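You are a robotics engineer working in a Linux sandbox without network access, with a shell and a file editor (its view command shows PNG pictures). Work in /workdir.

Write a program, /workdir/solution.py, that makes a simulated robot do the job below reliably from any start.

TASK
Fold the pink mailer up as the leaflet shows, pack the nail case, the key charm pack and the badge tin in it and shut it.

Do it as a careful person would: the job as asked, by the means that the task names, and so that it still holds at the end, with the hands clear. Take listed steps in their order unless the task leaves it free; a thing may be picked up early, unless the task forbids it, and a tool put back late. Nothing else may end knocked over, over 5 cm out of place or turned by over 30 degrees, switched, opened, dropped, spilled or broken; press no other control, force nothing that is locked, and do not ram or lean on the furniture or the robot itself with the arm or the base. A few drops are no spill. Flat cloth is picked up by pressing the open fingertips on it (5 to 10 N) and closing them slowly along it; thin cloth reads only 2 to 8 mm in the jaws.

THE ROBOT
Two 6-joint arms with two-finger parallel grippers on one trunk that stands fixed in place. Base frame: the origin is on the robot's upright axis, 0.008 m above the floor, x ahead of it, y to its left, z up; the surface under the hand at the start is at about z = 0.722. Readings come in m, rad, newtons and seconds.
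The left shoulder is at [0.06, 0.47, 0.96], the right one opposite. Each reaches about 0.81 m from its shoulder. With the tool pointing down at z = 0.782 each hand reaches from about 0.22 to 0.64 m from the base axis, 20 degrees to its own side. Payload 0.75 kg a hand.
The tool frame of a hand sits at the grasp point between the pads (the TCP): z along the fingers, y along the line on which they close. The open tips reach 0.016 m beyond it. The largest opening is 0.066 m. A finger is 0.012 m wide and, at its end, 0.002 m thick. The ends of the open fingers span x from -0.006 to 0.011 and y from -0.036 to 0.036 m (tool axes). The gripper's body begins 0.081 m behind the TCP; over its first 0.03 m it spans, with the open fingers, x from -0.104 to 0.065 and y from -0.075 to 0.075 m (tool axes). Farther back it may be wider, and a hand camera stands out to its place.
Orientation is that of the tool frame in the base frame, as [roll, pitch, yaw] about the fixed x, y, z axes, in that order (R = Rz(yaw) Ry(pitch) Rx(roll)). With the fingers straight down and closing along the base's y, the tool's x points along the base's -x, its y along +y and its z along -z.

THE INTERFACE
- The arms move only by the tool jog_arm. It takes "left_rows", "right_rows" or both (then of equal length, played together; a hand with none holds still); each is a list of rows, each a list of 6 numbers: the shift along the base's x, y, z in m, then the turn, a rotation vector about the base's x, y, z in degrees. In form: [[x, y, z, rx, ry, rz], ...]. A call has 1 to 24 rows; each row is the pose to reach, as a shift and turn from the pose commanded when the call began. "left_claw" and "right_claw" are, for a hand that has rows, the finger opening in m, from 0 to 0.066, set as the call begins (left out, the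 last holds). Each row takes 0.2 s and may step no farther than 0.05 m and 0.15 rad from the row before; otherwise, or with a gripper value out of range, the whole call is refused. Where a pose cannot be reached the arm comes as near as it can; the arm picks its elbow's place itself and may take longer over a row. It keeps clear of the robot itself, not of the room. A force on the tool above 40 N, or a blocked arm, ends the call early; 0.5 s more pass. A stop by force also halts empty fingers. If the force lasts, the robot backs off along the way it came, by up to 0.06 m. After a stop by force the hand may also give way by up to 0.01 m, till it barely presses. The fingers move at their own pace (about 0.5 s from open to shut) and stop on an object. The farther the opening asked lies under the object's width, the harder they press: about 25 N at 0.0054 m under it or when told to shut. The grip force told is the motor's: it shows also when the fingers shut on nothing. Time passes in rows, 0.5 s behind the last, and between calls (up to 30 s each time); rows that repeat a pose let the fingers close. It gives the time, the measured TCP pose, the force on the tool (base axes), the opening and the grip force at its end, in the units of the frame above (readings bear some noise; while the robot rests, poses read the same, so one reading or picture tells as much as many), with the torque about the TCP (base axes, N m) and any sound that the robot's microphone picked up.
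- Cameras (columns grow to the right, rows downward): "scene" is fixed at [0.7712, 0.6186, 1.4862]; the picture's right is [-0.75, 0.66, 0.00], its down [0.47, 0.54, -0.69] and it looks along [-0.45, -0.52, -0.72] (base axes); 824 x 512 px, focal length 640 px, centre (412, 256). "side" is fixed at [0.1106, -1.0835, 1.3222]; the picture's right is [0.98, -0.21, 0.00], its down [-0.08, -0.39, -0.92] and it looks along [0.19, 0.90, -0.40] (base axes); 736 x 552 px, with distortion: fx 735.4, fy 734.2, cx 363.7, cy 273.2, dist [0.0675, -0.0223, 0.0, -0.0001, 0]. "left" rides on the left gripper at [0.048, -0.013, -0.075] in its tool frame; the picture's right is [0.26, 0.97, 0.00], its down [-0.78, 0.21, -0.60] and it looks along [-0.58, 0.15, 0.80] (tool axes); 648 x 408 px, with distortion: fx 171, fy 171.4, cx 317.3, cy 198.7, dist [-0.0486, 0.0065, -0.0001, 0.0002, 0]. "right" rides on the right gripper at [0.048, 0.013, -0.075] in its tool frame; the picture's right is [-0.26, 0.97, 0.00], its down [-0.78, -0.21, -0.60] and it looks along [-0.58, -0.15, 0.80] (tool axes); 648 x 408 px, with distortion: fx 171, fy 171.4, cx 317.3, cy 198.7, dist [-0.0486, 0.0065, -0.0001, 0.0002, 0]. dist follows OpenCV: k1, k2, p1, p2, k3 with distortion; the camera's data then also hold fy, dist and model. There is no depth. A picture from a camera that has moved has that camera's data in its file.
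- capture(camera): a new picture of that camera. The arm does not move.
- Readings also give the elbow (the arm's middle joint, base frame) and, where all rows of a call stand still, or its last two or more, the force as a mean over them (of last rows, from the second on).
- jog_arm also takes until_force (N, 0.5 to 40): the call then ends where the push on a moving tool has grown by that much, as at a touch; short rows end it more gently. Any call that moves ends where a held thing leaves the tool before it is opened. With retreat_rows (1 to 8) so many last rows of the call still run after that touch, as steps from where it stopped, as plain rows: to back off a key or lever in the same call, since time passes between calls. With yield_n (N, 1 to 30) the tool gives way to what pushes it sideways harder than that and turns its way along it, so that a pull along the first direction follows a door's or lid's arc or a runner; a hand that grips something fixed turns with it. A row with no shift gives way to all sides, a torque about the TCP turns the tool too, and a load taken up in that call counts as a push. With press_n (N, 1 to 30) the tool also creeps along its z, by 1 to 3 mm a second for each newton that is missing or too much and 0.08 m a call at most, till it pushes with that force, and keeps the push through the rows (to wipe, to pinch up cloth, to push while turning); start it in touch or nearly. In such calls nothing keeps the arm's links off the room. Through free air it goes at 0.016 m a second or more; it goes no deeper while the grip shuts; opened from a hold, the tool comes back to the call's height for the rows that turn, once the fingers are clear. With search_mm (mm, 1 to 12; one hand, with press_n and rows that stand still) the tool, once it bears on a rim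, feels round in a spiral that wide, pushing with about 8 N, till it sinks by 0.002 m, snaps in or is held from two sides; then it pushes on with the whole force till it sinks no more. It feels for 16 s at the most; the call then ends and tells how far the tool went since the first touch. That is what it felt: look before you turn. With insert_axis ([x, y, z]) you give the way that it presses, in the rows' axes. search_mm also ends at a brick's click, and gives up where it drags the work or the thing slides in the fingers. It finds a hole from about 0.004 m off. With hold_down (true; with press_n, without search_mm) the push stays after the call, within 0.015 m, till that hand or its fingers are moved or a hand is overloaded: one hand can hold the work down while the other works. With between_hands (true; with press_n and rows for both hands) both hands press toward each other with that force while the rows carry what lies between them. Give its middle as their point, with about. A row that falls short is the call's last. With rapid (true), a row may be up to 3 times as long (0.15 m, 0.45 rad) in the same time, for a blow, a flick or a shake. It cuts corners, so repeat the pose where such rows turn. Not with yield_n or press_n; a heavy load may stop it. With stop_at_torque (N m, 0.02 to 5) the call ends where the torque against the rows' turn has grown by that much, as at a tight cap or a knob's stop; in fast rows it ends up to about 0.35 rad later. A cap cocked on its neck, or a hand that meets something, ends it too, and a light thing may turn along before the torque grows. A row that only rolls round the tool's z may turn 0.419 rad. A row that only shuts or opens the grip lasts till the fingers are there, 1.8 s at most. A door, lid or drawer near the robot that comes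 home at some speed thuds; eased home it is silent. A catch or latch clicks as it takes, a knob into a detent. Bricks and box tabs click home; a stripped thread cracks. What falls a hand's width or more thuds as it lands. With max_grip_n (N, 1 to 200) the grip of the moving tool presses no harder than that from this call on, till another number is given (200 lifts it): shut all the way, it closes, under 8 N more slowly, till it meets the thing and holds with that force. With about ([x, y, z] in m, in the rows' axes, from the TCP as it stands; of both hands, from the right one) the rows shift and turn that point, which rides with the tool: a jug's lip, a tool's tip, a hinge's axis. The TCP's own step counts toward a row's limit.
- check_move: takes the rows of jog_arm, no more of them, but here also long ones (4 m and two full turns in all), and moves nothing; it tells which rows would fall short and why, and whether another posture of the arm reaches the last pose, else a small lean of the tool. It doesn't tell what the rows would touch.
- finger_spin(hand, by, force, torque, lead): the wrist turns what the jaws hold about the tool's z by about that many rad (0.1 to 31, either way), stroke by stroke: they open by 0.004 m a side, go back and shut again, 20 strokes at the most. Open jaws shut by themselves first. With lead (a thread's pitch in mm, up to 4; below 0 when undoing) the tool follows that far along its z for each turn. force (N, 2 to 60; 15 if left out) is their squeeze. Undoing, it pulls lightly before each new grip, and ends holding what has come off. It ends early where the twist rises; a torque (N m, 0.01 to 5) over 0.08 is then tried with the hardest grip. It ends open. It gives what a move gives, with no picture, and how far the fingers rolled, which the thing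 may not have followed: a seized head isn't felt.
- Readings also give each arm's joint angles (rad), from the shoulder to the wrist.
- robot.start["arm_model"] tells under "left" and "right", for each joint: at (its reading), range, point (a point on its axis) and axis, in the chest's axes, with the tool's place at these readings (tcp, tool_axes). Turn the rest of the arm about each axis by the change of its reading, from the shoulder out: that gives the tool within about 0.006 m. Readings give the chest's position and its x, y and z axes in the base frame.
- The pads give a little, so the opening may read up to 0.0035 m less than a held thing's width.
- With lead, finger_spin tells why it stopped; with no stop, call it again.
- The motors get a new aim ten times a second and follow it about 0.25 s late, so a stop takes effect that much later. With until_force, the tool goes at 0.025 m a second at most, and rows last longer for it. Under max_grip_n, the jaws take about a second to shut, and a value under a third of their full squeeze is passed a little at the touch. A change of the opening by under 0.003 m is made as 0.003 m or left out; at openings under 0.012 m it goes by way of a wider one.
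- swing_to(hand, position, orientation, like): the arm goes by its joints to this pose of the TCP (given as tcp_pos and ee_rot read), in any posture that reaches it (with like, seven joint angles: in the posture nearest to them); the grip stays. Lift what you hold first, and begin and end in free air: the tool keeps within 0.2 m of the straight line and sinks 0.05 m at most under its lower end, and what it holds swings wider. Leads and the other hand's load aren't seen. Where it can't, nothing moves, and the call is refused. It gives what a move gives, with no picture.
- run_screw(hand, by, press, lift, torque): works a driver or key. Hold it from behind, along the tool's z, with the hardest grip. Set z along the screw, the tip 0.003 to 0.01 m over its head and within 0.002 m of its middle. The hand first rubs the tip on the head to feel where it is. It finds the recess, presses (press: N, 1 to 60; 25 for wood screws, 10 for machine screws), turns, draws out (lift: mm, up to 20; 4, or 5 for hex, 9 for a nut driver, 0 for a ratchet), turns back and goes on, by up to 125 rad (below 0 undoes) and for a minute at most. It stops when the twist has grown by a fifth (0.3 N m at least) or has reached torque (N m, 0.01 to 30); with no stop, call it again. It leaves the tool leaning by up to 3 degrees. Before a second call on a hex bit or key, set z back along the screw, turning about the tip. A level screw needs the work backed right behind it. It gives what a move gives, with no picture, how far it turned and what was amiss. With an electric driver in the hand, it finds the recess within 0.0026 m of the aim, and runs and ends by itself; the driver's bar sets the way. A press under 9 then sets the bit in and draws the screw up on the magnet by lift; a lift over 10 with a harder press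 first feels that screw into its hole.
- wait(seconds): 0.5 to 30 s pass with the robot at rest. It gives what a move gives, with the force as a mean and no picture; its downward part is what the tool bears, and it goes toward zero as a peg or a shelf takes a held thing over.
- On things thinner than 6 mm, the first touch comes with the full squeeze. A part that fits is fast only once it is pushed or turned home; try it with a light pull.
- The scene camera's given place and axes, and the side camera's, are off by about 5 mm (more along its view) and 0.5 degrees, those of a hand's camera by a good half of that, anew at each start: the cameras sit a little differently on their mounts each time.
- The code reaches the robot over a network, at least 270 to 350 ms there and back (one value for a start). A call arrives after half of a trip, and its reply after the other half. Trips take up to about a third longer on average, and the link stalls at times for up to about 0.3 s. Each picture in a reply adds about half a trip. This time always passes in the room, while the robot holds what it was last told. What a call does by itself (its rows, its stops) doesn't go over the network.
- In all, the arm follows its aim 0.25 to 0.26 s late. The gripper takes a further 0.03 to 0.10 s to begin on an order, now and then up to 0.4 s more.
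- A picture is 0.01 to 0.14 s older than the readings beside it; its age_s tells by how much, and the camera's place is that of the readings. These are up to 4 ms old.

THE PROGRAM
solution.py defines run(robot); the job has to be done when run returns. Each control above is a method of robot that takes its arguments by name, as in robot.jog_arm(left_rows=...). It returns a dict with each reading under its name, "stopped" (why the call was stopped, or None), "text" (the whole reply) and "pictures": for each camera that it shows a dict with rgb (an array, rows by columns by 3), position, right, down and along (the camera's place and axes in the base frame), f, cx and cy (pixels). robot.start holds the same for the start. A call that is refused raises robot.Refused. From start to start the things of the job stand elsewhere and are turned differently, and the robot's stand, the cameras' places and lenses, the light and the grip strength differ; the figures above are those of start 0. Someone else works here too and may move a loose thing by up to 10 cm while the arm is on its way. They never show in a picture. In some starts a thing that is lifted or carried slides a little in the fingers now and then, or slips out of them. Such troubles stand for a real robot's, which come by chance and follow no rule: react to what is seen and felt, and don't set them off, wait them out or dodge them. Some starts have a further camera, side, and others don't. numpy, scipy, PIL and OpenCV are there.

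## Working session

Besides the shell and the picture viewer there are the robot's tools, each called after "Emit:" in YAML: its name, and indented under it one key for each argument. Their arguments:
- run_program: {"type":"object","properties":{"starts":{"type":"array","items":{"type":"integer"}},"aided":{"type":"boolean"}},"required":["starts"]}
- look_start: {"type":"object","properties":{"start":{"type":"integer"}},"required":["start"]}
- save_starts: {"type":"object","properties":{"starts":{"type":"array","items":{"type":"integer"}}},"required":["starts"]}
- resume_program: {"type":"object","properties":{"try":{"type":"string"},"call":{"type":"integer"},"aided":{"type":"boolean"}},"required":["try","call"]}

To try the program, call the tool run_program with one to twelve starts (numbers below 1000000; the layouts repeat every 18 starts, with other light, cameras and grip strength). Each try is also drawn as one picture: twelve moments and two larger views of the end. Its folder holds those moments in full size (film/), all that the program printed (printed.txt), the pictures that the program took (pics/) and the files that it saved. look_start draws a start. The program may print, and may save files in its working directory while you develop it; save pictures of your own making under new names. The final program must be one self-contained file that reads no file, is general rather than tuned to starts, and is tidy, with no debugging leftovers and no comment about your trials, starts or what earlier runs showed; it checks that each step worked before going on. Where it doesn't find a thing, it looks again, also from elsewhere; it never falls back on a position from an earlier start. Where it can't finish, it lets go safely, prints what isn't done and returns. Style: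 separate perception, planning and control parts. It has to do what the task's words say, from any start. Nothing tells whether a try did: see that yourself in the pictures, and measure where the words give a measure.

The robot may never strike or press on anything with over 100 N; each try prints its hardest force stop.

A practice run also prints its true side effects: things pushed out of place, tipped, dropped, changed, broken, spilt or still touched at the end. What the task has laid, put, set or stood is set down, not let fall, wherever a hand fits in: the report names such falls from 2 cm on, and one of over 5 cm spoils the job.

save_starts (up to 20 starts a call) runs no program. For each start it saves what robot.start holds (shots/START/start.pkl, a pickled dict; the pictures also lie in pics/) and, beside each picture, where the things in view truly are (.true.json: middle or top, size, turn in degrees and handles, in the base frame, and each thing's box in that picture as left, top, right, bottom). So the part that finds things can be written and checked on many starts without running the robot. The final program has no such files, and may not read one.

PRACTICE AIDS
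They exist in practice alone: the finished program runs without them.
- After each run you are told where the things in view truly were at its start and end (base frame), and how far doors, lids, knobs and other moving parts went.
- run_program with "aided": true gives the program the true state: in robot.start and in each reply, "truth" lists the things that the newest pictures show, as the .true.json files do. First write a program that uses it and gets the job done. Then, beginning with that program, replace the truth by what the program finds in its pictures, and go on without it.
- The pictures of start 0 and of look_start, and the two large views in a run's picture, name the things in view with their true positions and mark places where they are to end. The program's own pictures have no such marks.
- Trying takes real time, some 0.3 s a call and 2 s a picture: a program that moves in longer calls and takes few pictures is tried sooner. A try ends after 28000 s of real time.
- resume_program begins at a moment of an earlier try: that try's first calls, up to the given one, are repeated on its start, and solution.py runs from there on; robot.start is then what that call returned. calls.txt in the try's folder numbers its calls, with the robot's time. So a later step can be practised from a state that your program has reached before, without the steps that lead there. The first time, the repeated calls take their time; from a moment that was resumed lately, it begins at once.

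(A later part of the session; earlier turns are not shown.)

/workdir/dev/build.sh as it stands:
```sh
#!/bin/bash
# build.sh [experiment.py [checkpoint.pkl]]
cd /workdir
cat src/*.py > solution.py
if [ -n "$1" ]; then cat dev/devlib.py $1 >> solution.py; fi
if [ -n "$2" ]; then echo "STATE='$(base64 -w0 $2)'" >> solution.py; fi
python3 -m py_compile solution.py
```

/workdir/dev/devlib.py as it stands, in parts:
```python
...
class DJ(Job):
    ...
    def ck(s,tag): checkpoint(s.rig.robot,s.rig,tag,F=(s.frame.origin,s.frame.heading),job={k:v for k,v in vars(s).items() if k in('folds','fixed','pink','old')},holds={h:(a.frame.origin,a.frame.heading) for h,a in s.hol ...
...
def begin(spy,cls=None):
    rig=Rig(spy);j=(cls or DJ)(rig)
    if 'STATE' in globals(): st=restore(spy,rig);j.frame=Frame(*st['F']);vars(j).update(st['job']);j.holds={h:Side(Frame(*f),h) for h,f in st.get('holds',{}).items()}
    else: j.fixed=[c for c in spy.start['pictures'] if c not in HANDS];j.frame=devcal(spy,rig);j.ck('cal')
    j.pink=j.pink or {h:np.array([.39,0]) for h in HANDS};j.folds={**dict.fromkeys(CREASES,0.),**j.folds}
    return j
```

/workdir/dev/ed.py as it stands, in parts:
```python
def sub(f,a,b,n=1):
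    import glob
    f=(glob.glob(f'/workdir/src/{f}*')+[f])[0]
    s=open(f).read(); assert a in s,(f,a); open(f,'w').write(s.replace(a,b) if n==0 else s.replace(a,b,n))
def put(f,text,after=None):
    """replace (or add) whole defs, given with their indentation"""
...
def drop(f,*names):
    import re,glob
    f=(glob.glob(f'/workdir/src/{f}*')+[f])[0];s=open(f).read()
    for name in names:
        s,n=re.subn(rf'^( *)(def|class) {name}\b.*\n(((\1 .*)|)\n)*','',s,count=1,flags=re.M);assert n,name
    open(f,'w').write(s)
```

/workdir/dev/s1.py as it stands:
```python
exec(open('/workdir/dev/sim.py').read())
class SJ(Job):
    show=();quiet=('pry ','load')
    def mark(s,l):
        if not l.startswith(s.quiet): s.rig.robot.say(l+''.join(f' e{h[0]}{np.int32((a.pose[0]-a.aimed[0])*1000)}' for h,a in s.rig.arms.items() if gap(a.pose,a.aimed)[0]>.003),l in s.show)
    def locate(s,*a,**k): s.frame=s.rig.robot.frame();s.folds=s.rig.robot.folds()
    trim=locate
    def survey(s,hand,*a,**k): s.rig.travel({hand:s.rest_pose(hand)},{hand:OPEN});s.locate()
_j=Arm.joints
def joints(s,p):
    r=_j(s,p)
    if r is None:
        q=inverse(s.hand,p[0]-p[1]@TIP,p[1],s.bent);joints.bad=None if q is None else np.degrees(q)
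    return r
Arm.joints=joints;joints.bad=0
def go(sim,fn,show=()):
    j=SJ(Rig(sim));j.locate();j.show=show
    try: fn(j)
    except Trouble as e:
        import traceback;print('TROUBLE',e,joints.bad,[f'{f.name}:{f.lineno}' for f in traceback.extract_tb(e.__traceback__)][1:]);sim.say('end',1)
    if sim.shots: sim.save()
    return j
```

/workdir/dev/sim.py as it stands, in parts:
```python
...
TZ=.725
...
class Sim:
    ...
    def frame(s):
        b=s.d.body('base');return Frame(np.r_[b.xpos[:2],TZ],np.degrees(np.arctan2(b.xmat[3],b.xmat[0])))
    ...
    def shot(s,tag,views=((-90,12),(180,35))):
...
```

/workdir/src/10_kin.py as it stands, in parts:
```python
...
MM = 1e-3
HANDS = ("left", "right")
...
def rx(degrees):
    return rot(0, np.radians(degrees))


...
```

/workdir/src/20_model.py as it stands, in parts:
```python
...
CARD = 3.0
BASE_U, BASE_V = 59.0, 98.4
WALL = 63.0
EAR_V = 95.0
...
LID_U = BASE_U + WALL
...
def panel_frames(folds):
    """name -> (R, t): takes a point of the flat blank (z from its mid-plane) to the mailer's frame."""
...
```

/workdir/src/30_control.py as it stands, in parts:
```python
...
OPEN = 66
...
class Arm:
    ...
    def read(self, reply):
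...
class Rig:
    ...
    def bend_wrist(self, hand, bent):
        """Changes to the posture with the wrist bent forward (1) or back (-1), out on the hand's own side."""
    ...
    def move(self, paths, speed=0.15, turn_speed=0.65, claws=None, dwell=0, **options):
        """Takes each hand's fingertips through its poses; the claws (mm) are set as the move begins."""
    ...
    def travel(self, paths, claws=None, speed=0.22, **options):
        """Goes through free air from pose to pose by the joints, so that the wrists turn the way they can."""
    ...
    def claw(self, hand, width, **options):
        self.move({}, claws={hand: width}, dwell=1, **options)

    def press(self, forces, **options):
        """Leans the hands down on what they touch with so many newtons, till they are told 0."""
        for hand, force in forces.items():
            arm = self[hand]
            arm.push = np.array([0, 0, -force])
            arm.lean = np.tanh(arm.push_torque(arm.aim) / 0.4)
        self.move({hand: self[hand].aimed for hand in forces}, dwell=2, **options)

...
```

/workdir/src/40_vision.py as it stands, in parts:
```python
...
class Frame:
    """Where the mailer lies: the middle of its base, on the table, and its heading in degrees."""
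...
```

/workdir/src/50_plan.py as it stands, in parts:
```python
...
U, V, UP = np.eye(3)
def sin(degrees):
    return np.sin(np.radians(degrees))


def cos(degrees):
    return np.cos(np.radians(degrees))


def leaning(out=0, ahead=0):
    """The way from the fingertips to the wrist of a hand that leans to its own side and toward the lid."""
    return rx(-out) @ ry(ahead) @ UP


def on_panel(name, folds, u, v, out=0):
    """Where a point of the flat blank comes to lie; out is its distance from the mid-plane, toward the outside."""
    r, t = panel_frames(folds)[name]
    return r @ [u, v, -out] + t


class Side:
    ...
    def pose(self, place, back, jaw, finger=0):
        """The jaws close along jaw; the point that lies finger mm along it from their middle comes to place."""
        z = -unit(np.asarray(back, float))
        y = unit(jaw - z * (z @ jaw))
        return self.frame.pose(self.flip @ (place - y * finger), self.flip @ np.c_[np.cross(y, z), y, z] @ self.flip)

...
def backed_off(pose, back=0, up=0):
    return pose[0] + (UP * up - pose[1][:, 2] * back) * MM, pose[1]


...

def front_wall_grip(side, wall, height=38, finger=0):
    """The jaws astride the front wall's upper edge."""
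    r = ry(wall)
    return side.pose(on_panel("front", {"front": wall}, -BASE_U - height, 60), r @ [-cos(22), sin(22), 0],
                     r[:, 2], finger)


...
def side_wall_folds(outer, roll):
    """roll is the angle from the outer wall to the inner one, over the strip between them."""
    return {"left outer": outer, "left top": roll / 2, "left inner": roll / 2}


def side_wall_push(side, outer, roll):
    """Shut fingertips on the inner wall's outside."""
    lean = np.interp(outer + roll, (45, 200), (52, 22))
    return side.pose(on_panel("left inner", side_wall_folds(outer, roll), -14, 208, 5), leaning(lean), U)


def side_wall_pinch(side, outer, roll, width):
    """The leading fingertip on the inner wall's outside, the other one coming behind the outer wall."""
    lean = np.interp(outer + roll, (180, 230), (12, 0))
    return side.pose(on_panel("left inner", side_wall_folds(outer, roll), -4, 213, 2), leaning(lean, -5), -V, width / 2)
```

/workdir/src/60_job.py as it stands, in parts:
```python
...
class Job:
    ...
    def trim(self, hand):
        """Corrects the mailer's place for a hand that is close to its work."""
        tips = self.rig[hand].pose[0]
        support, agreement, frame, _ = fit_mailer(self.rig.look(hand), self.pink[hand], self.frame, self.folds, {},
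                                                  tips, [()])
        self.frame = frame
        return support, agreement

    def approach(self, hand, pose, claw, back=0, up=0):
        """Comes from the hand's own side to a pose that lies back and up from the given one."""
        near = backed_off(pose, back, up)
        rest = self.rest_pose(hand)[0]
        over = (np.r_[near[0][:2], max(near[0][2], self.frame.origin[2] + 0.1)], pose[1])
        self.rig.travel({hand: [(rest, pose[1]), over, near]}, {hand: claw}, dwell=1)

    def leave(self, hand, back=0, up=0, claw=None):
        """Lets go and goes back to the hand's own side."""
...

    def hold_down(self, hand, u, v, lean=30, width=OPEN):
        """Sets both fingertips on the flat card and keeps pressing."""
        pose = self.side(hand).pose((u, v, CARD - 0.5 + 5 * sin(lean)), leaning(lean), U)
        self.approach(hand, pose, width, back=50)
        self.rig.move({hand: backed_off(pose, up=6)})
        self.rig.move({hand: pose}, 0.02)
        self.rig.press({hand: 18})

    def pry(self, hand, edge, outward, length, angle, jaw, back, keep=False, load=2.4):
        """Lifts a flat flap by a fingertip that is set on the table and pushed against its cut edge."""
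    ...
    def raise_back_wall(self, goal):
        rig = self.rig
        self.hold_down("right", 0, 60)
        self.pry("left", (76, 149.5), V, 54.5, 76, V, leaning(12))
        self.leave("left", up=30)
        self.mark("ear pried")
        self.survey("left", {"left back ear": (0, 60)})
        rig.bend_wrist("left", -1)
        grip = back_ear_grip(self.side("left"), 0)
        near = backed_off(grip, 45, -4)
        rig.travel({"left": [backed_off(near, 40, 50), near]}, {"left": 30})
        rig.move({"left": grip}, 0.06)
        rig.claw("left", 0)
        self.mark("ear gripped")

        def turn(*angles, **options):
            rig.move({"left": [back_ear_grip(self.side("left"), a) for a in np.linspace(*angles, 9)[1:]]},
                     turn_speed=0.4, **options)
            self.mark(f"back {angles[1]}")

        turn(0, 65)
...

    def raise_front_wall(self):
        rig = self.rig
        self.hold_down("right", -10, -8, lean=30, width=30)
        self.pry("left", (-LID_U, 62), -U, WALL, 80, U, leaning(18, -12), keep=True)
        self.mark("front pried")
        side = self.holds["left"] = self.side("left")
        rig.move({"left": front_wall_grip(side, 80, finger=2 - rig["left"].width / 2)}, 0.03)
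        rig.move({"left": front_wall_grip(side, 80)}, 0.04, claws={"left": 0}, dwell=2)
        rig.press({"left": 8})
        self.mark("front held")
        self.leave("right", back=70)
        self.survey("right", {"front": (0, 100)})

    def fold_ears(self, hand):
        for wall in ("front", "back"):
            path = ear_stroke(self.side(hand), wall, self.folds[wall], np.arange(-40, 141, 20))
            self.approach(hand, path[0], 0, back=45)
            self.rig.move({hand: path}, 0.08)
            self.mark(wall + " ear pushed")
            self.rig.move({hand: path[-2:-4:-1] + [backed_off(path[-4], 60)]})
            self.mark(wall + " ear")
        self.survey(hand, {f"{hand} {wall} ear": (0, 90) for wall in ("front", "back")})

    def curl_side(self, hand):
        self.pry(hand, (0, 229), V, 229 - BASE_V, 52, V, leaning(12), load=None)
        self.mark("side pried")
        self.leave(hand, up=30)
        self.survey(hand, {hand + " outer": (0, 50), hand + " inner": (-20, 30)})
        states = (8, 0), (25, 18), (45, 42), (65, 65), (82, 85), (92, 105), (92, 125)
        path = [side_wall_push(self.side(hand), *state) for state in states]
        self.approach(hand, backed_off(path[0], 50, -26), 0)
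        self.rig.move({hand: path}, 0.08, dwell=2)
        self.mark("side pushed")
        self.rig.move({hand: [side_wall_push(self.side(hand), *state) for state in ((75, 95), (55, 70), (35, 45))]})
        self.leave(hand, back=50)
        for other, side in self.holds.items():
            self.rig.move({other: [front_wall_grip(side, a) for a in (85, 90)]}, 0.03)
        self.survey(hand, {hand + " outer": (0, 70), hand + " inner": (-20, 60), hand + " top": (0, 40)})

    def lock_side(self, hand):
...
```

```bash
cd /workdir; dev/o 420
```

```text
== runs/020_start8
NOTE 30 ["left hand out of reach, approached as far as the arm can: row 16 (row 16: the arm would meet the robot's body; short by 0.022 m and 0.0 rad)"]
front wall 1.9 0 a hand fell short of its path E(w65.9 q0.0 e[-0. -5. 4.] a-0.0) (322,10,2) 
34 trim [115.0, 0.84] d[-9.2 -4.1 2.5] -0.6 
NOTE 35 ["left hand out of reach, approached as far as the arm can: row 2 (row 2: the arm would meet the robot's body; short by 0.008 m and 0.0 rad)"]
left front ear 1.9 0 a hand fell short of its path E(w65.9 q0.0 e[-0. -1. 1.] a-0.0) (322,10,2) 
39 trim [97.0, 0.93] d[-7.2 -3.2 0.9] -0.7 
left inner wall 1.9 0 P(w65.9 q0.1 e[-1. -2. 1.] a0.2) C(w60.1 q7.1 e[-2. -1. 1.] a0.3) R(w60.1 q6.6 e[-2. -1. 1.] a9.6) R(w58.5 q4.3 e[-1. -1. 2.] a37.9) B(w58.1 q4.2 e[-2. -0. 1.] a15.9) E(w65.9 q0.1 e[-2. -1. 3.] a14.5) (322,6,2) liw=14
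51 trim [98.0, 0.98] d[-4.8 -1.6 0.2] -0.8 li:0/14
left back ear 1.9 -15 P(w60.1 q0.0 e[-1. -0. 1.] a0.0) C(w52.6 q8.6 e[-1. 0. 1.] a0.0) R(w51.9 q6.7 e[-1. 0. 2.] a10.2) R(w51.5 q5.8 e[-1. -0. 2.] a25.0) B(w51.5 q5.8 e[-1. 0. 2.] a10.1) E(w65.5 q0.1 e[-2. -2. -0.] a7.5) (321,0,2) lbe=8
64 trim [117.0, 0.92] d[-8.1 -3.5 2.7] -0.8 li:0/14
NOTE 67 ["right hand out of reach, approached as far as the arm can: row 1 (row 1: the arm would meet the robot's body; short by 0.016 m and 0.035 rad)"]
right front ear 1.2 0 a hand fell short of its path E(w65.9 q0.1 e[-1. -1. -0.] a0.0) (321,0,2) 
71 trim [110.0, 0.98] d[-5.5 -4. 0.4] -0.8 li:0/14
right inner wall 2.6 0 P(w65.5 q0.1 e[-2. 1. -0.] a0.0) C(w58.1 q7.9 e[-2. 1. -0.] a0.3) R(w58.1 q7.2 e[-2. 1. 0.] a9.6) R(w57.7 q6.4 e[-2. -0. 2.] a38.0) B(w57.7 q7.0 e[-2. 1. 1.] a16.0) E(w65.9 q0.0 e[-0. 0. 0.] a15.1) (321,0,2) riw=15
83 trim [96.0, 0.99] d[-4.5 -3.4 0.4] -0.7 ri:0/15 li:0/14
right back ear 1.9 -20 P(w60.1 q0.5 e[-3. -2. -0.] a0.0) C(w55.0 q7.9 e[-3. 0. -0.] a0.1) R(w54.6 q7.4 e[-3. 0. 0.] a10.1) R(w53.8 q3.9 e[-3. -0. 1.] a25.2) B(w51.1 q5.9 e[-3. 2. 1.] a10.4) E(w65.5 q0.0 e[-1. 1. 1.] a7.6) (320,1,2) rbe=8
```

```bash
cd /workdir
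cat > /tmp/p.py <<'EOF'
exec(open('/workdir/dev/ed.py').read())
drop('60','pry')
put('50','''
def front_wall_push(side, wall, radius, drop=0):
    """The outer fingertip of the half-open claw on the front wall's outside."""
    place = on_panel("front", {"front": wall}, -BASE_U - radius, -76, 2) - UP * drop
    return side.pose(place, leaning(16, -np.interp(wall, (60, 165), (24, 40))), U, -22)
''','front_wall_grip')
put('50','''
def back_ear_grip(side, wall, ear=None, radius=22, finger=0):
    """A pinch on the back ear; the ear is turned so that the hand stays above the table at every angle of the wall."""
    name = "left back ear"
    folds = {"back": wall, name: np.interp(wall, (20, 80, 95, 162), (44, 0, 0, -40))}
    r = panel_frames(folds)[name][0]
    place = on_panel(name, folds if ear is None else {name: ear}, 98, EAR_V + radius)
    return side.pose(place, r @ [cos(66), sin(66), 0], -r[:, 2], finger)
''')
put('60','''
    def lever(self, hand, crease, outward, length, jaw, angle, lean=0):
        """Turns a flat flap up by pinching it from its crease to its cut edge."""
        rig, arm = self.rig, self.rig[hand]
        wide = min(OPEN, length + 5)

        def grip(width, turn):
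            return lever(self.side(hand), crease, outward, jaw, width, turn, lean=lean)

        self.approach(hand, grip(wide, 0), wide, up=20)
        self.trim(hand)
        rig.move({hand: backed_off(grip(wide, 0), up=5)}, 0.05)
        rig.move({hand: grip(wide, 0)}, 0.02)
        rig.press({hand: 15})
        rig.move({hand: grip(length - 1, 0)}, 0.005, claws={hand: 0}, max_grip_n=8, dwell=3)
        path = [grip(length - 1, turn) for turn in np.arange(3, angle + 1, 3)]
        rig.move({hand: [pose for pose in path if arm.joints(pose) is not None]}, turn_speed=0.3)
        self.mark("levered")
        arm.push = np.zeros(3)
        rig.move({hand: backed_off(arm.aimed, up=4)}, 0.01, claws={hand: OPEN}, max_grip_n=200, dwell=1)
        rig.move({hand: [backed_off(arm.aimed, up=20), backed_off(grip(wide, 0), up=75)]})
''','hold_down')
put('60','''
    def raise_front_wall(self):
        rig = self.rig
        self.lever("right", (-BASE_U, 50), -U, WALL, U, 30)
        self.hold_down("right", 24, 115, lean=42, width=0)

        def push(wall, radius, drop=0):
            return front_wall_push(self.side("left"), wall, radius, drop)

        self.approach("left", push(3, WALL + 8), 44, up=25)
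        self.trim("left")
        rig.move({"left": [push(3, WALL + 8), push(3, WALL - 8)]}, 0.04)
        self.mark("front touched")
        rig.move({"left": [push(a, np.interp(a, (10, 70), (WALL - 10, 46))) for a in range(10, 61, 10)]}, 0.04)
        self.mark("front 60")
        rig.move({"left": [push(a, 46) for a in np.linspace(70, 168, 9)]}, 0.06, dwell=5)
        self.mark("front 168")
        rig.move({"left": [push(a, 46) for a in np.linspace(160, 70, 7)]}, 0.08)
        self.leave("left", up=40)
        self.leave("right", back=50)
        self.mark("front done")
        self.survey("left", {"front": (0, 110)})

    def hold_front_wall(self, hand):
        rig = self.rig
        side = self.holds[hand] = self.side(hand)
        grip = front_wall_grip(side, self.folds["front"])
        self.approach(hand, grip, 30, back=45)
        rig.move({hand: grip}, 0.06)
        rig.claw(hand, 0)
        rig.press({hand: 8})
        self.mark("front held")

    def start_side(self, hand):
        self.lever(hand, (-10, BASE_V + WALL + 7), V, 60.6, -V, 45)
        self.leave(hand)
        self.survey(hand, {hand + " inner": (0, 40)})
''')
put('60','''
    def curl_side(self, hand):
        states = (0, 7), (10, 20), (25, 30), (45, 46), (65, 65), (82, 85), (92, 105), (92, 125)
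        path = [side_wall_push(self.side(hand), *state) for state in states]
        self.approach(hand, backed_off(path[0], 50, -30), 0, up=20)
        self.rig.move({hand: [backed_off(path[0], 40, -24)] + path}, 0.08, dwell=2)
        self.mark("side pushed")
        self.rig.move({hand: [side_wall_push(self.side(hand), *state) for state in ((75, 95), (55, 70), (35, 45))]})
        self.leave(hand, back=50)
        for other, side in self.holds.items():
            self.rig.move({other: [front_wall_grip(side, 90)]}, 0.03)
        self.survey(hand, {hand + " outer": (0, 70), hand + " inner": (-20, 60), hand + " top": (0, 40)})
''')
sub('50','side_wall_folds(outer, roll), -14, 208, 5)','side_wall_folds(outer, roll), -14, 214, 1 if outer < 5 else 5)')
sub('60','''        self.hold_down("right", 0, 60)
        self.pry("left", (76, 149.5), V, 54.5, 76, V, leaning(12))
        self.leave("left", up=30)
        self.mark("ear pried")
        self.survey("left", {"left back ear": (0, 60)})
        rig.bend_wrist("left", -1)
        grip = back_ear_grip(self.side("left"), 0)
        near = backed_off(grip, 45, -4)
        rig.travel({"left": [backed_off(near, 40, 50), near]}, {"left": 30})
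        rig.move({"left": grip}, 0.06)
''','''        self.lever("left", (84, EAR_V), V, 54.5, V, 45, lean=-18)
        self.leave("left")
        self.hold_down("right", 0, 60)
        self.survey("left", {"left back ear": (0, 60)})
        rig.bend_wrist("left", -1)
        side = self.side("left")
        scoop = [back_ear_grip(side, 0, ear, radius, 15) for ear, radius in ((2, 68), (2, 49), (15, 44), (28, 32))]
        rig.travel({"left": [backed_off(scoop[0], 40, 50), backed_off(scoop[0], up=10)]}, {"left": 30})
        rig.move({"left": scoop + [back_ear_grip(side, 0)]}, 0.04)
''')
EOF
python3 /tmp/p.py; cat /tmp/t.py; cat > /tmp/t.py <<'EOF'
exec(open('/workdir/dev/s1.py').read())
def f(j):
    j.raise_back_wall(Frame((.40,0,TZ),0))
    j.raise_front_wall()
    for h in HANDS: j.start_side(h)
    j.hold_front_wall('left');j.fold_ears('right');j.curl_side('right');j.lock_side('right')
go(Sim((.32,.0,0),{}),f,('ear gripped','front touched','front 168','side pushed'))
EOF
time python3 /tmp/t.py
```

```text
exec(open('/workdir/dev/s1.py').read())
def f(j):
    j.raise_front_wall()
    j.fold_ears('right'); j.curl_side('right');j.lock_side('right')
go(Sim((.40,0,0),{'back':80}),f,('side (45, 57)','side (75, 80)','side (90, 110)','side (90, 180)'))
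levered t12 (319,3,1) tilt0 lbe=46 | Lback ear/Lf1:7 back/Lf1:15 Lback ear/Lf0:16
ear gripped t45 (323,-2,0) tilt0 lbe=44 | back/Lf1:33 base/Rf0:6 base/Rf1:5 Lback ear/Lf0:23 Lback ear/Lf1:26
back 65 t49 (325,-3,-1) tilt0 back=67 lid=-2 lbe=16 | base/Rf0:8 base/Rf1:6 Lback ear/Lf0:19 Lback ear/Lf1:21
slid er[-3  2  0] t53 (398,-1,1) tilt0 back=63 lbe=7 | base/Rf0:6 base/Rf1:16 Lback ear/Lf0:19 Lback ear/Lf1:23
back 110 t67 (399,-1,0) tilt0 back=108 lid=2 lbe=-13 | base/Rf1:3 Lback ear/Lf0:20 Lback ear/Lf1:24 Rinner/Rf1:6 Rinner/Rf0:6
back 164 el[12  4 10] er[ 3 -2  0] t72 (407,-3,-1) tilt0 back=159 lid=5 lbe=-42 rbe=-59 | Lback ear/Lf0:27 Lback ear/Lf1:24 Rinner/Rf0:14 Rinner/Rf1:6
back 83 el[ 0  2 -1] t78 (402,-2,-1) tilt3 back=85 lid=-1 lbe=5 lo=2 rbe=-10 ro=-15 rt=4 ri=7 | Lback ear/Lf0:25 Lback ear/Lf1:27 Rinner/Rf0:12 Rinner/Rf1:9
back done t89 (401,0,-0) tilt0 lbe=-2 lo=0 ro=0 rt=-0 ri=0 | Rinner/Rf0:6 Rinner/Rf1:5
levered t103 (399,-0,0) tilt0 front=31 | front/Rf1:5 base/Rf1:15 front/Rf0:7
front touched t119 (400,-0,-0) tilt0 front=12 | base/Rf1:20 Router/Rf0:7 Router/Rf1:7 front/Lf1:2 table/Lf1:2
front 60 el[-3  0 -1] t121 (402,-1,-1) tilt0 front=56 | table/Lf1:1 front/Lf1:3 Router/Rf0:7 Router/Rf1:7
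front 168 el[-4 -5 11] er[ 0 -3  0] t125 (407,-3,-1) tilt0 front=150 lfe=-24 rfe=-24 | front/Lf1:16 Router/Rf0:15 Router/Rf1:16
front done t135 (406,-0,-1) tilt0 front=80 lfe=-0 rfe=-0 | front/Lf1:15 Router/Rf0:16 Router/Rf1:16
levered t150 (408,4,-0) tilt0 li=47 | Linner/Lf0:7 Ltop/Lf0:9 Linner/Lf1:15
levered er[-3 -2  1] t173 (406,-5,-1) tilt0 li=21 ri=47 | Ltop/Lf0:13 Linner/Lf0:4 Rinner/Rf1:6 Rtop/Rf1:14 Rinner/Rf0:10
front held t189 (407,2,-1) tilt0 ri=21 | Rtop/Rf1:26 front/Lf0:22 front/Lf1:20
front ear pushed t197 (408,2,-1) tilt0 rfe=139 | front/Lf0:25 front/Lf1:25 Rfront ear/Rf1:3
front ear el[-2 -2  0] t198 (407,-2,-0) tilt0 front=76 rfe=72 ro=-2 | front/Lf0:24 front/Lf1:23 Rfront ear/Rf1:2
back ear pushed er[ 2 -4 -1] t206 (412,3,1) tilt0 back=90 rbe=130 ro=0 | front/Lf0:26 front/Lf1:24 Rback ear/Rf0:5 Rback ear/Rf1:4
back ear t208 (411,4,1) tilt0 back=83 rbe=70 | front/Lf0:25 front/Lf1:23 Rback ear/Rf1:2 Rback ear/Rf0:1
side pushed el[ 0  2 -2] t219 (411,4,1) tilt0 ro=15 rt=18 | front/Lf0:28 front/Lf1:25 Rinner/Rf0:5 Rinner/Rf1:2
side (45, 57) el[ 0  3 -1] t231 (413,4,1) tilt0 front=86 | front/Lf0:26 front/Lf1:24
side (75, 80) el[ 0  3 -1] t233 (413,4,1) tilt0 | front/Lf0:18 front/Lf1:20
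side (90, 110) el[ 0  3 -1] t235 (413,4,1) tilt0 | front/Lf0:18 front/Lf1:20
side (90, 120) el[ 0  2 -2] t235 (411,2,0) tilt0 rfe=78 | front/Lf0:23 front/Lf1:23 Rfront ear/Rf0:4
side (90, 135) t236 (408,-2,-1) tilt0 rfe=81 | front/Lf0:26 front/Lf1:25 Rfront ear/Rf0:1
side (90, 148) t237 (405,-3,-2) tilt0 front=90 | front/Lf0:25 front/Lf1:24 Rfront ear/Rf0:1
side (90, 160) t238 (403,-4,-2) tilt0 rfe=84 | front/Lf0:26 front/Lf1:25 Rfront ear/Rf0:1
side (90, 170) el[-2  0 -1] t239 (402,-4,-2) tilt0 rfe=87 | front/Lf0:25 front/Lf1:25 Rfront ear/Rf0:2
side (90, 180) el[ 0  3 -3] er[3 0 3] t240 (405,0,-2) tilt0 rfe=82 ro=7 | front/Lf0:26 front/Lf1:27 Rfront ear/Rf0:6
real	0m47.999s
user	0m48.058s
sys	0m0.076s
```

```bash
cd /workdir; cat > /tmp/p.py <<'EOF'
exec(open('/workdir/dev/ed.py').read())
put('50','''
def under_edge(edge, outward, slope, depth, half):
    """Where a fingertip stands that reaches so deep under a flap's edge, along the given slope."""
    return edge + outward * (half * sin(slope) - depth * cos(slope)) - UP * (half * cos(slope) + depth * sin(slope))
''','lever')
put('50','''
def front_wall_push(side, wall):
    """The outer fingertip of the half-open claw on the front wall's outside."""
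    edge = on_panel("front", {"front": wall}, -LID_U, -76)
    place = under_edge(edge, -U, max(wall, 61), np.interp(wall, (30, 90), (11, 16)), 1.5)
    return side.pose(place, leaning(16, -np.interp(wall, (60, 165), (24, 40))), U, -22)


def side_wall_push(side, outer, top, inner):
    """Shut fingertips on the inner wall's outside."""
    slope = outer + top + inner
    lean = np.interp(slope, (45, 200), (52, 22))
    edge = on_panel("left inner", {"left outer": outer, "left top": top, "left inner": inner}, -14, 229)
    return side.pose(under_edge(edge, V, max(slope, 109 - lean), np.interp(slope, (40, 90), (16, 21)), 6), leaning(lean), U)
''')
sub('60','''
        def push(wall, radius, drop=0):
            return front_wall_push(self.side("left"), wall, radius, drop)

        self.approach("left", push(3, WALL + 8), 44, up=25)
        self.trim("left")
        rig.move({"left": [push(3, WALL + 8), push(3, WALL - 8)]}, 0.04)
        self.mark("front touched")
        rig.move({"left": [push(a, np.interp(a, (10, 70), (WALL - 10, 46))) for a in range(10, 61, 10)]}, 0.04)
        self.mark("front 60")
        rig.move({"left": [push(a, 46) for a in np.linspace(70, 168, 9)]}, 0.06, dwell=5)
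        self.mark("front 168")
        rig.move({"left": [push(a, 46) for a in np.linspace(160, 70, 7)]}, 0.08)
''','''
        def push(wall, inward=0):
            side = self.side("left")
            return side.shifted(front_wall_push(side, wall), U * inward)

        self.approach("left", push(11, -16), 44, up=25)
        self.trim("left")
        rig.move({"left": [push(11, -16), push(11, 3)]}, 0.04)
        self.mark("front touched")
        rig.move({"left": [push(a, 3) for a in range(20, 61, 10)]}, 0.04)
        self.mark("front 60")
        rig.move({"left": [push(a) for a in np.linspace(70, 163, 9)]}, 0.06, dwell=5)
        self.mark("front 168")
        rig.move({"left": [push(a) for a in np.linspace(150, 70, 7)]}, 0.08)
''')
sub('60','''        states = (0, 7), (10, 20), (25, 30), (45, 46), (65, 65), (82, 85), (92, 105), (92, 125)
        path = [side_wall_push(self.side(hand), *state) for state in states]
        self.approach(hand, backed_off(path[0], 50, -30), 0, up=20)
        self.rig.move({hand: [backed_off(path[0], 40, -24)] + path}, 0.08, dwell=2)
        self.mark("side pushed")
        self.rig.move({hand: [side_wall_push(self.side(hand), *state) for state in ((75, 95), (55, 70), (35, 45))]})
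''','''        side = self.side(hand)
        states = ((0, 0, 20), (12, 4, 24), (28, 9, 28), (46, 20, 32), (66, 32, 38), (82, 42, 43), (92, 52, 52),
                  (92, 63, 63))
        path = [side_wall_push(side, *state) for state in states]
        start = side.shifted(path[0], V * 24)
        self.approach(hand, start, 0, up=25)
        self.rig.move({hand: [start] + [side.shifted(pose, V * -3) for pose in path[:3]]}, 0.05)
        self.mark("side lifted")
        self.rig.move({hand: path[3:]}, 0.08, dwell=2)
        self.mark("side pushed")
        self.rig.move({hand: [side_wall_push(side, *state) for state in ((75, 48, 48), (55, 35, 35), (35, 22, 22))]})
''')
put('50','''
    def shifted(self, pose, by):
        return pose[0] + self.frame.axes @ self.flip @ by * MM, pose[1]
''','pose')
EOF
python3 /tmp/p.py; cat > /tmp/t.py <<'EOF'
exec(open('/workdir/dev/s1.py').read())
def f(j):
    j.raise_front_wall()
    j.hold_front_wall('left');j.fold_ears('right');j.curl_side('right');j.lock_side('right')
go(Sim((.40,.0,0),{'back':80,'right inner':20,'left inner':20}),f,())
EOF
time python3 /tmp/t.py | cut -c1-150
cat > dev/e12.py <<'EOF'
def main(spy):
    j=begin(spy); j.survey('left',{'back':(40,100)})
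    j.raise_front_wall(); j.ck('front')
    for h in HANDS: j.start_side(h)
    j.hold_front_wall('left'); j.ck('held')
    j.fold_ears('right'); j.ck('ears')
    j.curl_side('right'); j.ck('curl')
    j.lock_side('right'); j.ck('lock')
EOF
dev/build.sh dev/e12.py runs/016_start8/ck_back.pkl
```

```text
levered t13 (398,-0,1) tilt0 front=31 back=78 li=19 ri=19 | front/Rf1:4 base/Rf1:15 front/Rf0:7
front touched el[-2  0  0] t31 (398,-1,0) tilt0 front=11 | base/Rf1:20 Router/Rf0:9 Router/Rf1:9 front/Lf1:2 table/Lf1:0
front 60 el[-3  0 -1] t34 (402,-1,-1) tilt0 front=58 | front/Lf1:3 Router/Rf0:9 Router/Rf1:9
front 168 el[-4 -5 10] er[ 0 -3  0] t37 (407,-3,-1) tilt0 front=146 lfe=-18 rfe=-18 | Router/Rf0:15 Router/Rf1:16 front/Lf1:15
front done t47 (407,-0,-1) tilt0 front=77 lfe=-0 rfe=-0 | front/Lf1:13 Router/Rf0:17 Router/Rf1:17
front held t56 (406,2,-1) tilt0 | front/Lf0:22 front/Lf1:20
front ear pushed t64 (407,2,-1) tilt0 rfe=139 | front/Lf0:24 front/Lf1:24 Rfront ear/Rf1:3
front ear el[-3 -2  0] t66 (406,-2,-0) tilt0 front=74 rfe=72 | front/Lf0:22 front/Lf1:22 Rfront ear/Rf1:2
back ear pushed er[ 2 -3 -1] t73 (411,2,1) tilt0 back=84 rbe=130 | front/Lf0:25 front/Lf1:22 Rback ear/Rf0:2 Rback ear/Rf1:3
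back ear t75 (410,4,1) tilt0 back=76 rbe=69 | front/Lf0:22 front/Lf1:23 Rback ear/Rf1:2 Rback ear/Rf0:2
side lifted t83 (411,4,1) tilt0 ro=16 rt=26 ri=35 | front/Lf0:28 front/Lf1:24 Rinner/Rf0:3 Rinner/Rf1:1
side pushed el[-1  2 -2] t87 (409,3,1) tilt0 ro=9 rt=18 ri=20 | front/Lf0:29 front/Lf1:24 Rinner/Rf0:1 Rinner/Rf1:1
side (45, 57) el[ 0  3 -2] t99 (411,4,1) tilt0 front=87 | front/Lf0:22 front/Lf1:23
side (75, 80) el[ 0  3 -2] t101 (411,4,1) tilt0 | front/Lf0:13 front/Lf1:13
side (90, 110) el[ 0  3 -2] t102 (411,4,1) tilt0 | front/Lf0:13 front/Lf1:13
side (90, 120) el[ 0  3 -2] t103 (411,4,1) tilt0 rfe=81 | front/Lf0:18 front/Lf1:20 Rfront ear/Rf0:2
side (90, 135) el[ 0  4 -2] t104 (411,4,1) tilt0 rfe=82 | front/Lf0:13 front/Lf1:13 Rfront ear/Rf0:1
side (90, 148) el[ 0  4 -2] t105 (411,4,1) tilt0 | front/Lf0:18 front/Lf1:19 Rfront ear/Rf0:1
side (90, 160) el[ 0  4 -2] t106 (412,4,1) tilt0 | front/Lf0:13 front/Lf1:14 Rfront ear/Rf0:1
side (90, 170) el[ 0  4 -2] t107 (412,4,1) tilt0 rfe=85 | front/Lf0:18 front/Lf1:20 Rfront ear/Rf0:1
side (90, 180) el[ 2  4 -2] er[ 2 -1  2] t108 (414,3,1) tilt0 rfe=89 | front/Lf0:21 front/Lf1:21 Rfront ear/Rf0:27 Rfront ear/Rf1:28
real	0m14.749s
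user	0m14.867s
sys	0m0.059s
```

```bash
cd /workdir; cat > /tmp/t.py <<'EOF'
exec(open('/workdir/dev/s1.py').read())
def f(j):
    j.hold_front_wall('left');s=j.rig.robot;st=s.step;n=[0]
    def step():
        st();n[0]+=1;fo=s.folds()
        if n[0]%12==0 and fo['right outer']>1 and len(s.shots)<12: s.shot(f"{fo['right outer']:.0f} {fo['right top']:.0f} {fo['right inner']:.0f}",((180,5),))
    s.step=step
    j.curl_side('right')
go(Sim((.40,.0,0),{'back':80,'front':78,'right inner':20,'left inner':20,'right front ear':72,'right back ear':72}),f,())
EOF
time python3 /tmp/t.py | cut -c1-150
```

```text
front held t10 (399,2,0) tilt0 front=78 back=78 li=19 rfe=72 rbe=72 ri=19 | front/Lf0:22 front/Lf1:20
side lifted el[-1  2 -1] t19 (403,4,2) tilt0 front=74 ro=16 rt=24 ri=34 | front/Lf0:20 front/Lf1:22 Rinner/Rf0:3 Rinner/Rf1:0
side pushed el[-1  2 -2] t23 (403,3,2) tilt0 ri=20 | front/Lf0:28 front/Lf1:24 Rinner/Rf0:1 Rinner/Rf1:1
real	0m5.325s
user	0m5.448s
sys	0m0.046s
```

View /workdir/view/a.png

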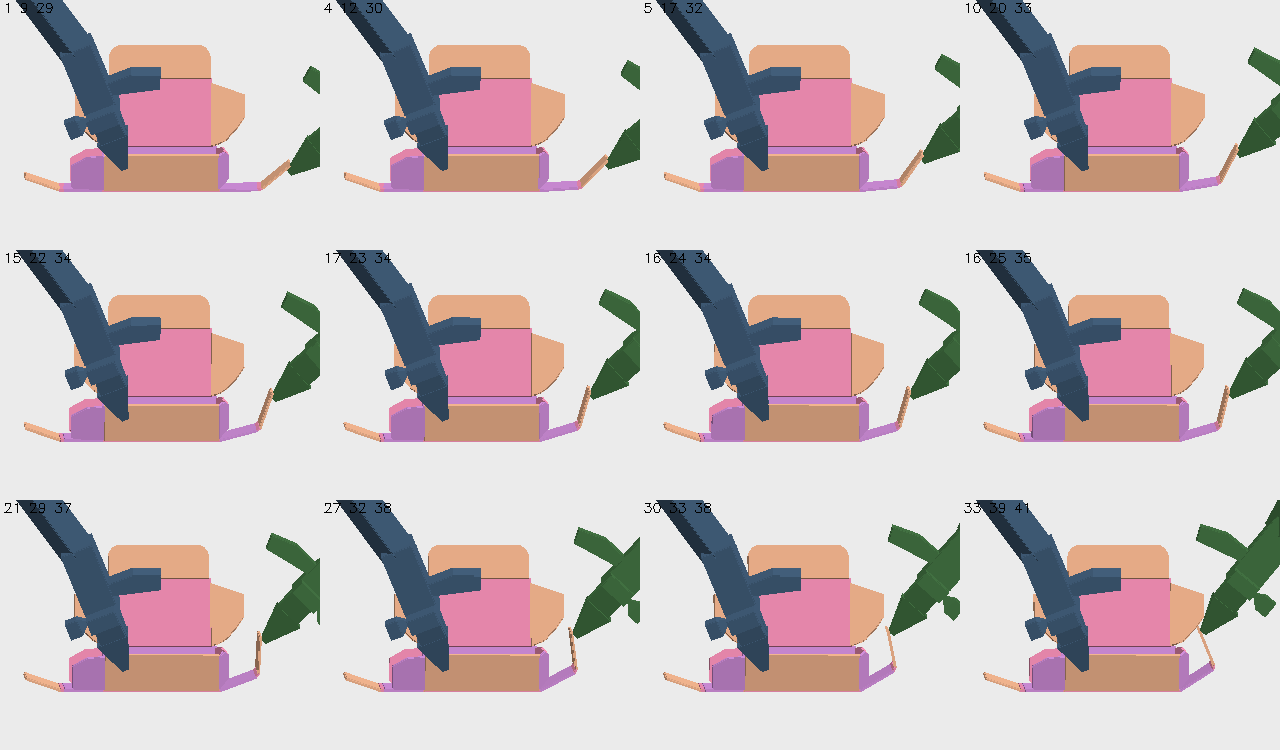

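```bash
cd /workdir; cat > /tmp/p.py <<'EOF'
exec(open('/workdir/dev/ed.py').read())
drop('50','side_wall_folds','side_wall_push','side_wall_pinch')
put('50','''
def side_wall_grip(side, outer, slope):
    """A pinch on the inner wall's cut edge; slope is that wall's angle from the table."""
    top = (slope - outer - 20) / 2
    place = on_panel("left inner", {"left outer": outer, "left top": top, "left inner": top + 20}, 0, 214)
    return side.pose(place, leaning(min(90 - slope, 48), np.interp(slope, (50, 80), (6, -6))), V)


def side_wall_roll(side, outer, roll):
    """One fingertip on the outer wall and one on the inner wall, which is rolled so far from it: (pose, opening)."""
    folds = {"left outer": outer, "left top": roll / 2, "left inner": roll / 2}
    behind = on_panel("left outer", folds, -2, BASE_V + WALL - np.interp(roll, (70, 150), (21, 34)), 2)
    ahead = on_panel("left inner", folds, -2, BASE_V + WALL + 7 + np.interp(roll, (130, 170), (42, 34)), 2)
    _, out, down = behind - ahead
    lean = min(np.degrees(np.arctan2(-down, out)), 52)
    width = min(np.hypot(out, down), OPEN)
    return side.pose(ahead, leaning(lean, np.interp(lean, (20, 45), (-10, 6))), rx(-lean) @ V, -width / 2), width
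''')
put('60','''
    def curl_side(self, hand):
        rig, side = self.rig, self.side(hand)
        grip = side_wall_grip(side, 0, 20)
        start = side.shifted(grip, (0, 30, 14))
        self.approach(hand, start, 28, up=20)
        rig.move({hand: [start, grip]}, 0.06)
        rig.claw(hand, 0)
        self.mark("side gripped")
        states = (14, 42), (30, 52), (45, 62), (60, 72), (72, 80), (82, 86), (92, 90)
        rig.move({hand: [side_wall_grip(side, *state) for state in states]}, 0.07, dwell=3)
        self.mark("side lifted")
        rig.move({hand: [side_wall_grip(side, *state) for state in ((75, 82), (52, 70))]})
        self.leave(hand, back=40, claw=30)
        for other, side in self.holds.items():
            rig.move({other: [front_wall_grip(side, 90)]}, 0.03)
        self.survey(hand, {hand + " outer": (0, 70), hand + " inner": (-20, 60), hand + " top": (-10, 40)})

    def lock_side(self, hand):
        rig, side = self.rig, self.side(hand)

        def roll(*states, squeeze=0, **options):
            poses, widths = zip(*(side_wall_roll(side, *state) for state in states))
            rig.move({hand: list(poses)}, 0.06, claws={hand: max(0, widths[-1] - squeeze)}, **options)
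            self.mark(f"side {states[-1]}")

        self.approach(hand, side_wall_roll(side, 38, 10)[0], OPEN, back=15)
        roll((46, 20), (56, 42), (68, 68))
        roll((80, 72), (91, 80))
        for angle in (100, 118, 134, 148, 160, 170):
            roll((91, angle))
        roll((90, 180), squeeze=12, dwell=2)
''')
EOF
python3 /tmp/p.py; cat > /tmp/t.py <<'EOF'
exec(open('/workdir/dev/s1.py').read())
def f(j):
    j.hold_front_wall('left');j.curl_side('right');j.lock_side('right')
for mu in (1.3,.55): go(Sim((.40,.0,0),{'back':80,'front':78,'right inner':20,'left inner':20,'right front ear':72,'right back ear':72},mu_f=mu),f,())
EOF
time python3 /tmp/t.py | cut -c1-190 | sed 's/front\/Lf.:[0-9]* *//g'
```

```text
front held t10 (399,2,0) tilt0 front=78 back=78 li=19 rfe=72 rbe=72 ri=19 | 
side gripped er[ 0 -1  3] t16 (401,-1,1) tilt1 front=75 ro=-2 ri=26 | Rinner/Rf1:24 Rinner/Rf0:26
side lifted el[-3  4 -7] er[ 4 -3  4] t21 (426,8,3) tilt13 front=48 rbe=81 ro=63 rt=29 ri=18 | Rinner/Rf0:25 Rinner/Rf1:40
side (68, 68) el[-3  4 -8] t36 (422,7,-2) tilt12 front=54 rfe=77 rbe=83 ro=70 rt=42 ri=39 | Rinner/Rf0:25 Rinner/Rf1:28
side (91, 80) el[-1  4 -6] er[ 5 -2  3] t38 (422,7,-2) tilt8 rfe=100 rbe=99 ro=92 rt=37 ri=50 | Rinner/Rf0:3
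side (91, 100) el[ 0  4 -4] er[10 -1  8] t39 (422,7,-2) tilt4 rfe=102 rbe=110 ro=95 rt=31 ri=62 | Rinner/Rf0:6
side (91, 118) el[ 2  2 -1] er[13  0 13] t40 (421,5,-3) tilt0 rt=28 ri=70 | Router/Rf1:15 Rinner/Rf0:7
side (91, 134) el[1 2 0] er[14  2 16] t41 (422,6,-3) tilt0 rfe=99 rbe=107 rt=17 ri=94 | Router/Rf1:16 Rinner/Rf0:12 
side (91, 148) el[1 2 0] er[16  0 18] t41 (424,7,-2) tilt0 rfe=88 rbe=89 ro=88 rt=15 ri=110 | Router/Rf1:28 Rinner/Rf0:12
side (91, 160) el[1 2 0] er[17  0 18] t42 (424,7,-1) tilt0 ri=119 | Router/Rf1:30 Rinner/Rf0:14
side (91, 170) el[ 1  2 -1] er[16  1 18] t43 (423,7,-1) tilt0 rt=13 ri=128 | Router/Rf1:26 Rinner/Rf0:16
side (90, 180) el[ 1  2 -1] er[14  3 17] t45 (422,7,-2) tilt0 ri=135 | Router/Rf1:27 Rinner/Rf0:18
front held t10 (400,2,-0) tilt0 front=78 back=78 li=19 rfe=72 rbe=72 ri=19 | 
side gripped el[0 0 3] er[1 0 5] t16 (401,1,0) tilt0 ri=28 | Rinner/Rf0:27 Rinner/Rf1:23
side lifted el[4 0 6] er[6 0 7] t21 (413,-1,4) tilt6 front=80 rfe=90 rbe=90 ro=90 rt=-5 ri=8 | Rinner/Rf0:29 Rinner/Rf1:32
side (68, 68) el[-1 -6  4] t36 (403,-11,1) tilt0 front=85 back=74 rfe=87 rbe=84 ro=73 rt=27 ri=34 | Rinner/Rf0:22 Rinner/Rf1:28
side (91, 80) el[-1 -6  4] t38 (403,-10,2) tilt0 rfe=89 rbe=89 ro=89 rt=41 ri=41 | Rinner/Rf0:1 Router/Rf1:1
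side (91, 100) el[-1 -5  4] t39 (404,-9,2) tilt0 rt=52 ri=48 | Router/Rf1:3 Rinner/Rf0:2
side (91, 118) el[ 0 -4  4] t40 (404,-8,2) tilt0 rt=61 ri=57 | Router/Rf1:6 Rinner/Rf0:2
side (91, 134) el[ 0 -3  3] er[2 0 2] t41 (404,-8,2) tilt0 rt=68 ri=65 | Router/Rf1:6 Rinner/Rf0:2
side (91, 148) el[ 0 -3  3] er[2 0 3] t41 (405,-8,2) tilt0 ri=77 | Router/Rf1:8 Rinner/Rf0:4
side (91, 160) el[ 0 -3  3] er[2 1 3] t42 (405,-8,2) tilt0 ri=89 | Router/Rf1:9 Rinner/Rf0:4
side (91, 170) el[ 0 -3  3] er[1 1 2] t43 (404,-8,2) tilt0 ri=99 | Router/Rf1:9 Rinner/Rf0:3
side (90, 180) el[ 0 -2  3] er[1 1 2] t45 (404,-7,1) tilt1 rt=90 ri=91 | Router/Rf1:26 Rinner/Rf0:26
real	0m13.510s
user	0m13.652s
sys	0m0.044s
```

```bash
cd /workdir; cat > /tmp/p.py <<'EOF'
exec(open('/workdir/dev/ed.py').read())
drop('60','hold_front_wall');drop('50','front_wall_grip')
put('60','''
    def hold_down(self, hand, u, v, lean=30, width=OPEN, jaw=U):
        """Sets both fingertips on the flat card and keeps pressing."""
        back = leaning(lean) if jaw[0] else leaning(0, -lean)
        pose = self.side(hand).pose((u, v, CARD - 0.5 + 5 * sin(lean)), back, jaw)
        self.approach(hand, pose, width, back=50)
        self.rig.move({hand: backed_off(pose, up=6)})
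        self.rig.move({hand: pose}, 0.02)
        self.rig.press({hand: 18})
''')
sub('60','''        for other, side in self.holds.items():
            rig.move({other: [front_wall_grip(side, 90)]}, 0.03)
''','')
EOF
python3 /tmp/p.py; cat > /tmp/t.py <<'EOF'
exec(open('/workdir/dev/s1.py').read())
def f(j):
    j.hold_down('left',0,58,6,jaw=-V);j.fold_ears('right');j.curl_side('right');j.lock_side('right')
for mu in (1.3,): go(Sim((.40,.0,0),{'back':80,'front':78,'right inner':20,'left inner':20},mu_f=mu),f,())
EOF
time python3 /tmp/t.py | cut -c1-190 | sed 's/base\/Lf.:[0-9]* *//g'
sed -i "s/j.hold_front_wall('left')/j.hold_down('left',0,58,6,jaw=-V)/" dev/e12.py; dev/build.sh dev/e12.py runs/016_start8/ck_back.pkl
```

```text
front ear pushed t23 (400,0,0) tilt0 front=80 back=78 li=19 rfe=142 ri=19 | Rfront ear/Rf1:3
front ear t25 (400,0,0) tilt0 front=78 rfe=74 | Rfront ear/Rf1:2
back ear pushed er[ 2 -3  0] t32 (400,0,0) tilt0 back=83 rbe=141 | Rback ear/Rf0:1 Rback ear/Rf1:3
back ear t34 (400,0,0) tilt0 back=77 rbe=74 | Rback ear/Rf1:2 Rback ear/Rf0:0
side gripped er[-1  1  5] t44 (398,-1,0) tilt0 ri=30 | Rinner/Rf1:23 Rinner/Rf0:30
side lifted el[-2 -2  0] t48 (399,-4,-1) tilt0 back=75 rfe=90 rbe=90 ro=90 ri=5 | Rinner/Rf0:30 Rinner/Rf1:30
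side (68, 68) t62 (400,-1,-1) tilt0 front=75 rfe=84 rbe=83 ro=72 rt=27 ri=34 | Rinner/Rf0:26 Rinner/Rf1:30 
side (91, 80) t64 (400,-1,-1) tilt0 rfe=89 rbe=89 ro=89 rt=42 ri=40 | Rinner/Rf0:1 Router/Rf1:0
side (91, 100) t65 (400,-1,-1) tilt0 rt=54 ri=47 | Router/Rf1:5 Rinner/Rf0:2
side (91, 118) t66 (400,-1,-1) tilt0 rt=60 ri=57 | Router/Rf1:7 Rinner/Rf0:2
side (91, 134) er[2 0 3] t67 (400,-1,-1) tilt0 rt=65 ri=67 | Router/Rf1:11 Rinner/Rf0:4
side (91, 148) er[3 0 5] t68 (401,-1,-0) tilt0 ri=78 | Router/Rf1:10 Rinner/Rf0:3
side (91, 160) er[5 0 5] t69 (402,-1,-0) tilt0 rfe=89 rbe=89 ri=91 | Router/Rf1:14 Rinner/Rf0:5
side (91, 170) er[8 0 5] t70 (404,-1,0) tilt0 rt=61 ri=103 | Router/Rf1:13 Rinner/Rf0:4
side (90, 180) el[-2 -2  0] er[10 -3  5] t71 (407,-4,1) tilt0 front=73 rt=90 ri=91 | Router/Rf1:27 Rinner/Rf0:26
real	0m8.730s
user	0m8.799s
sys	0m0.095s
```

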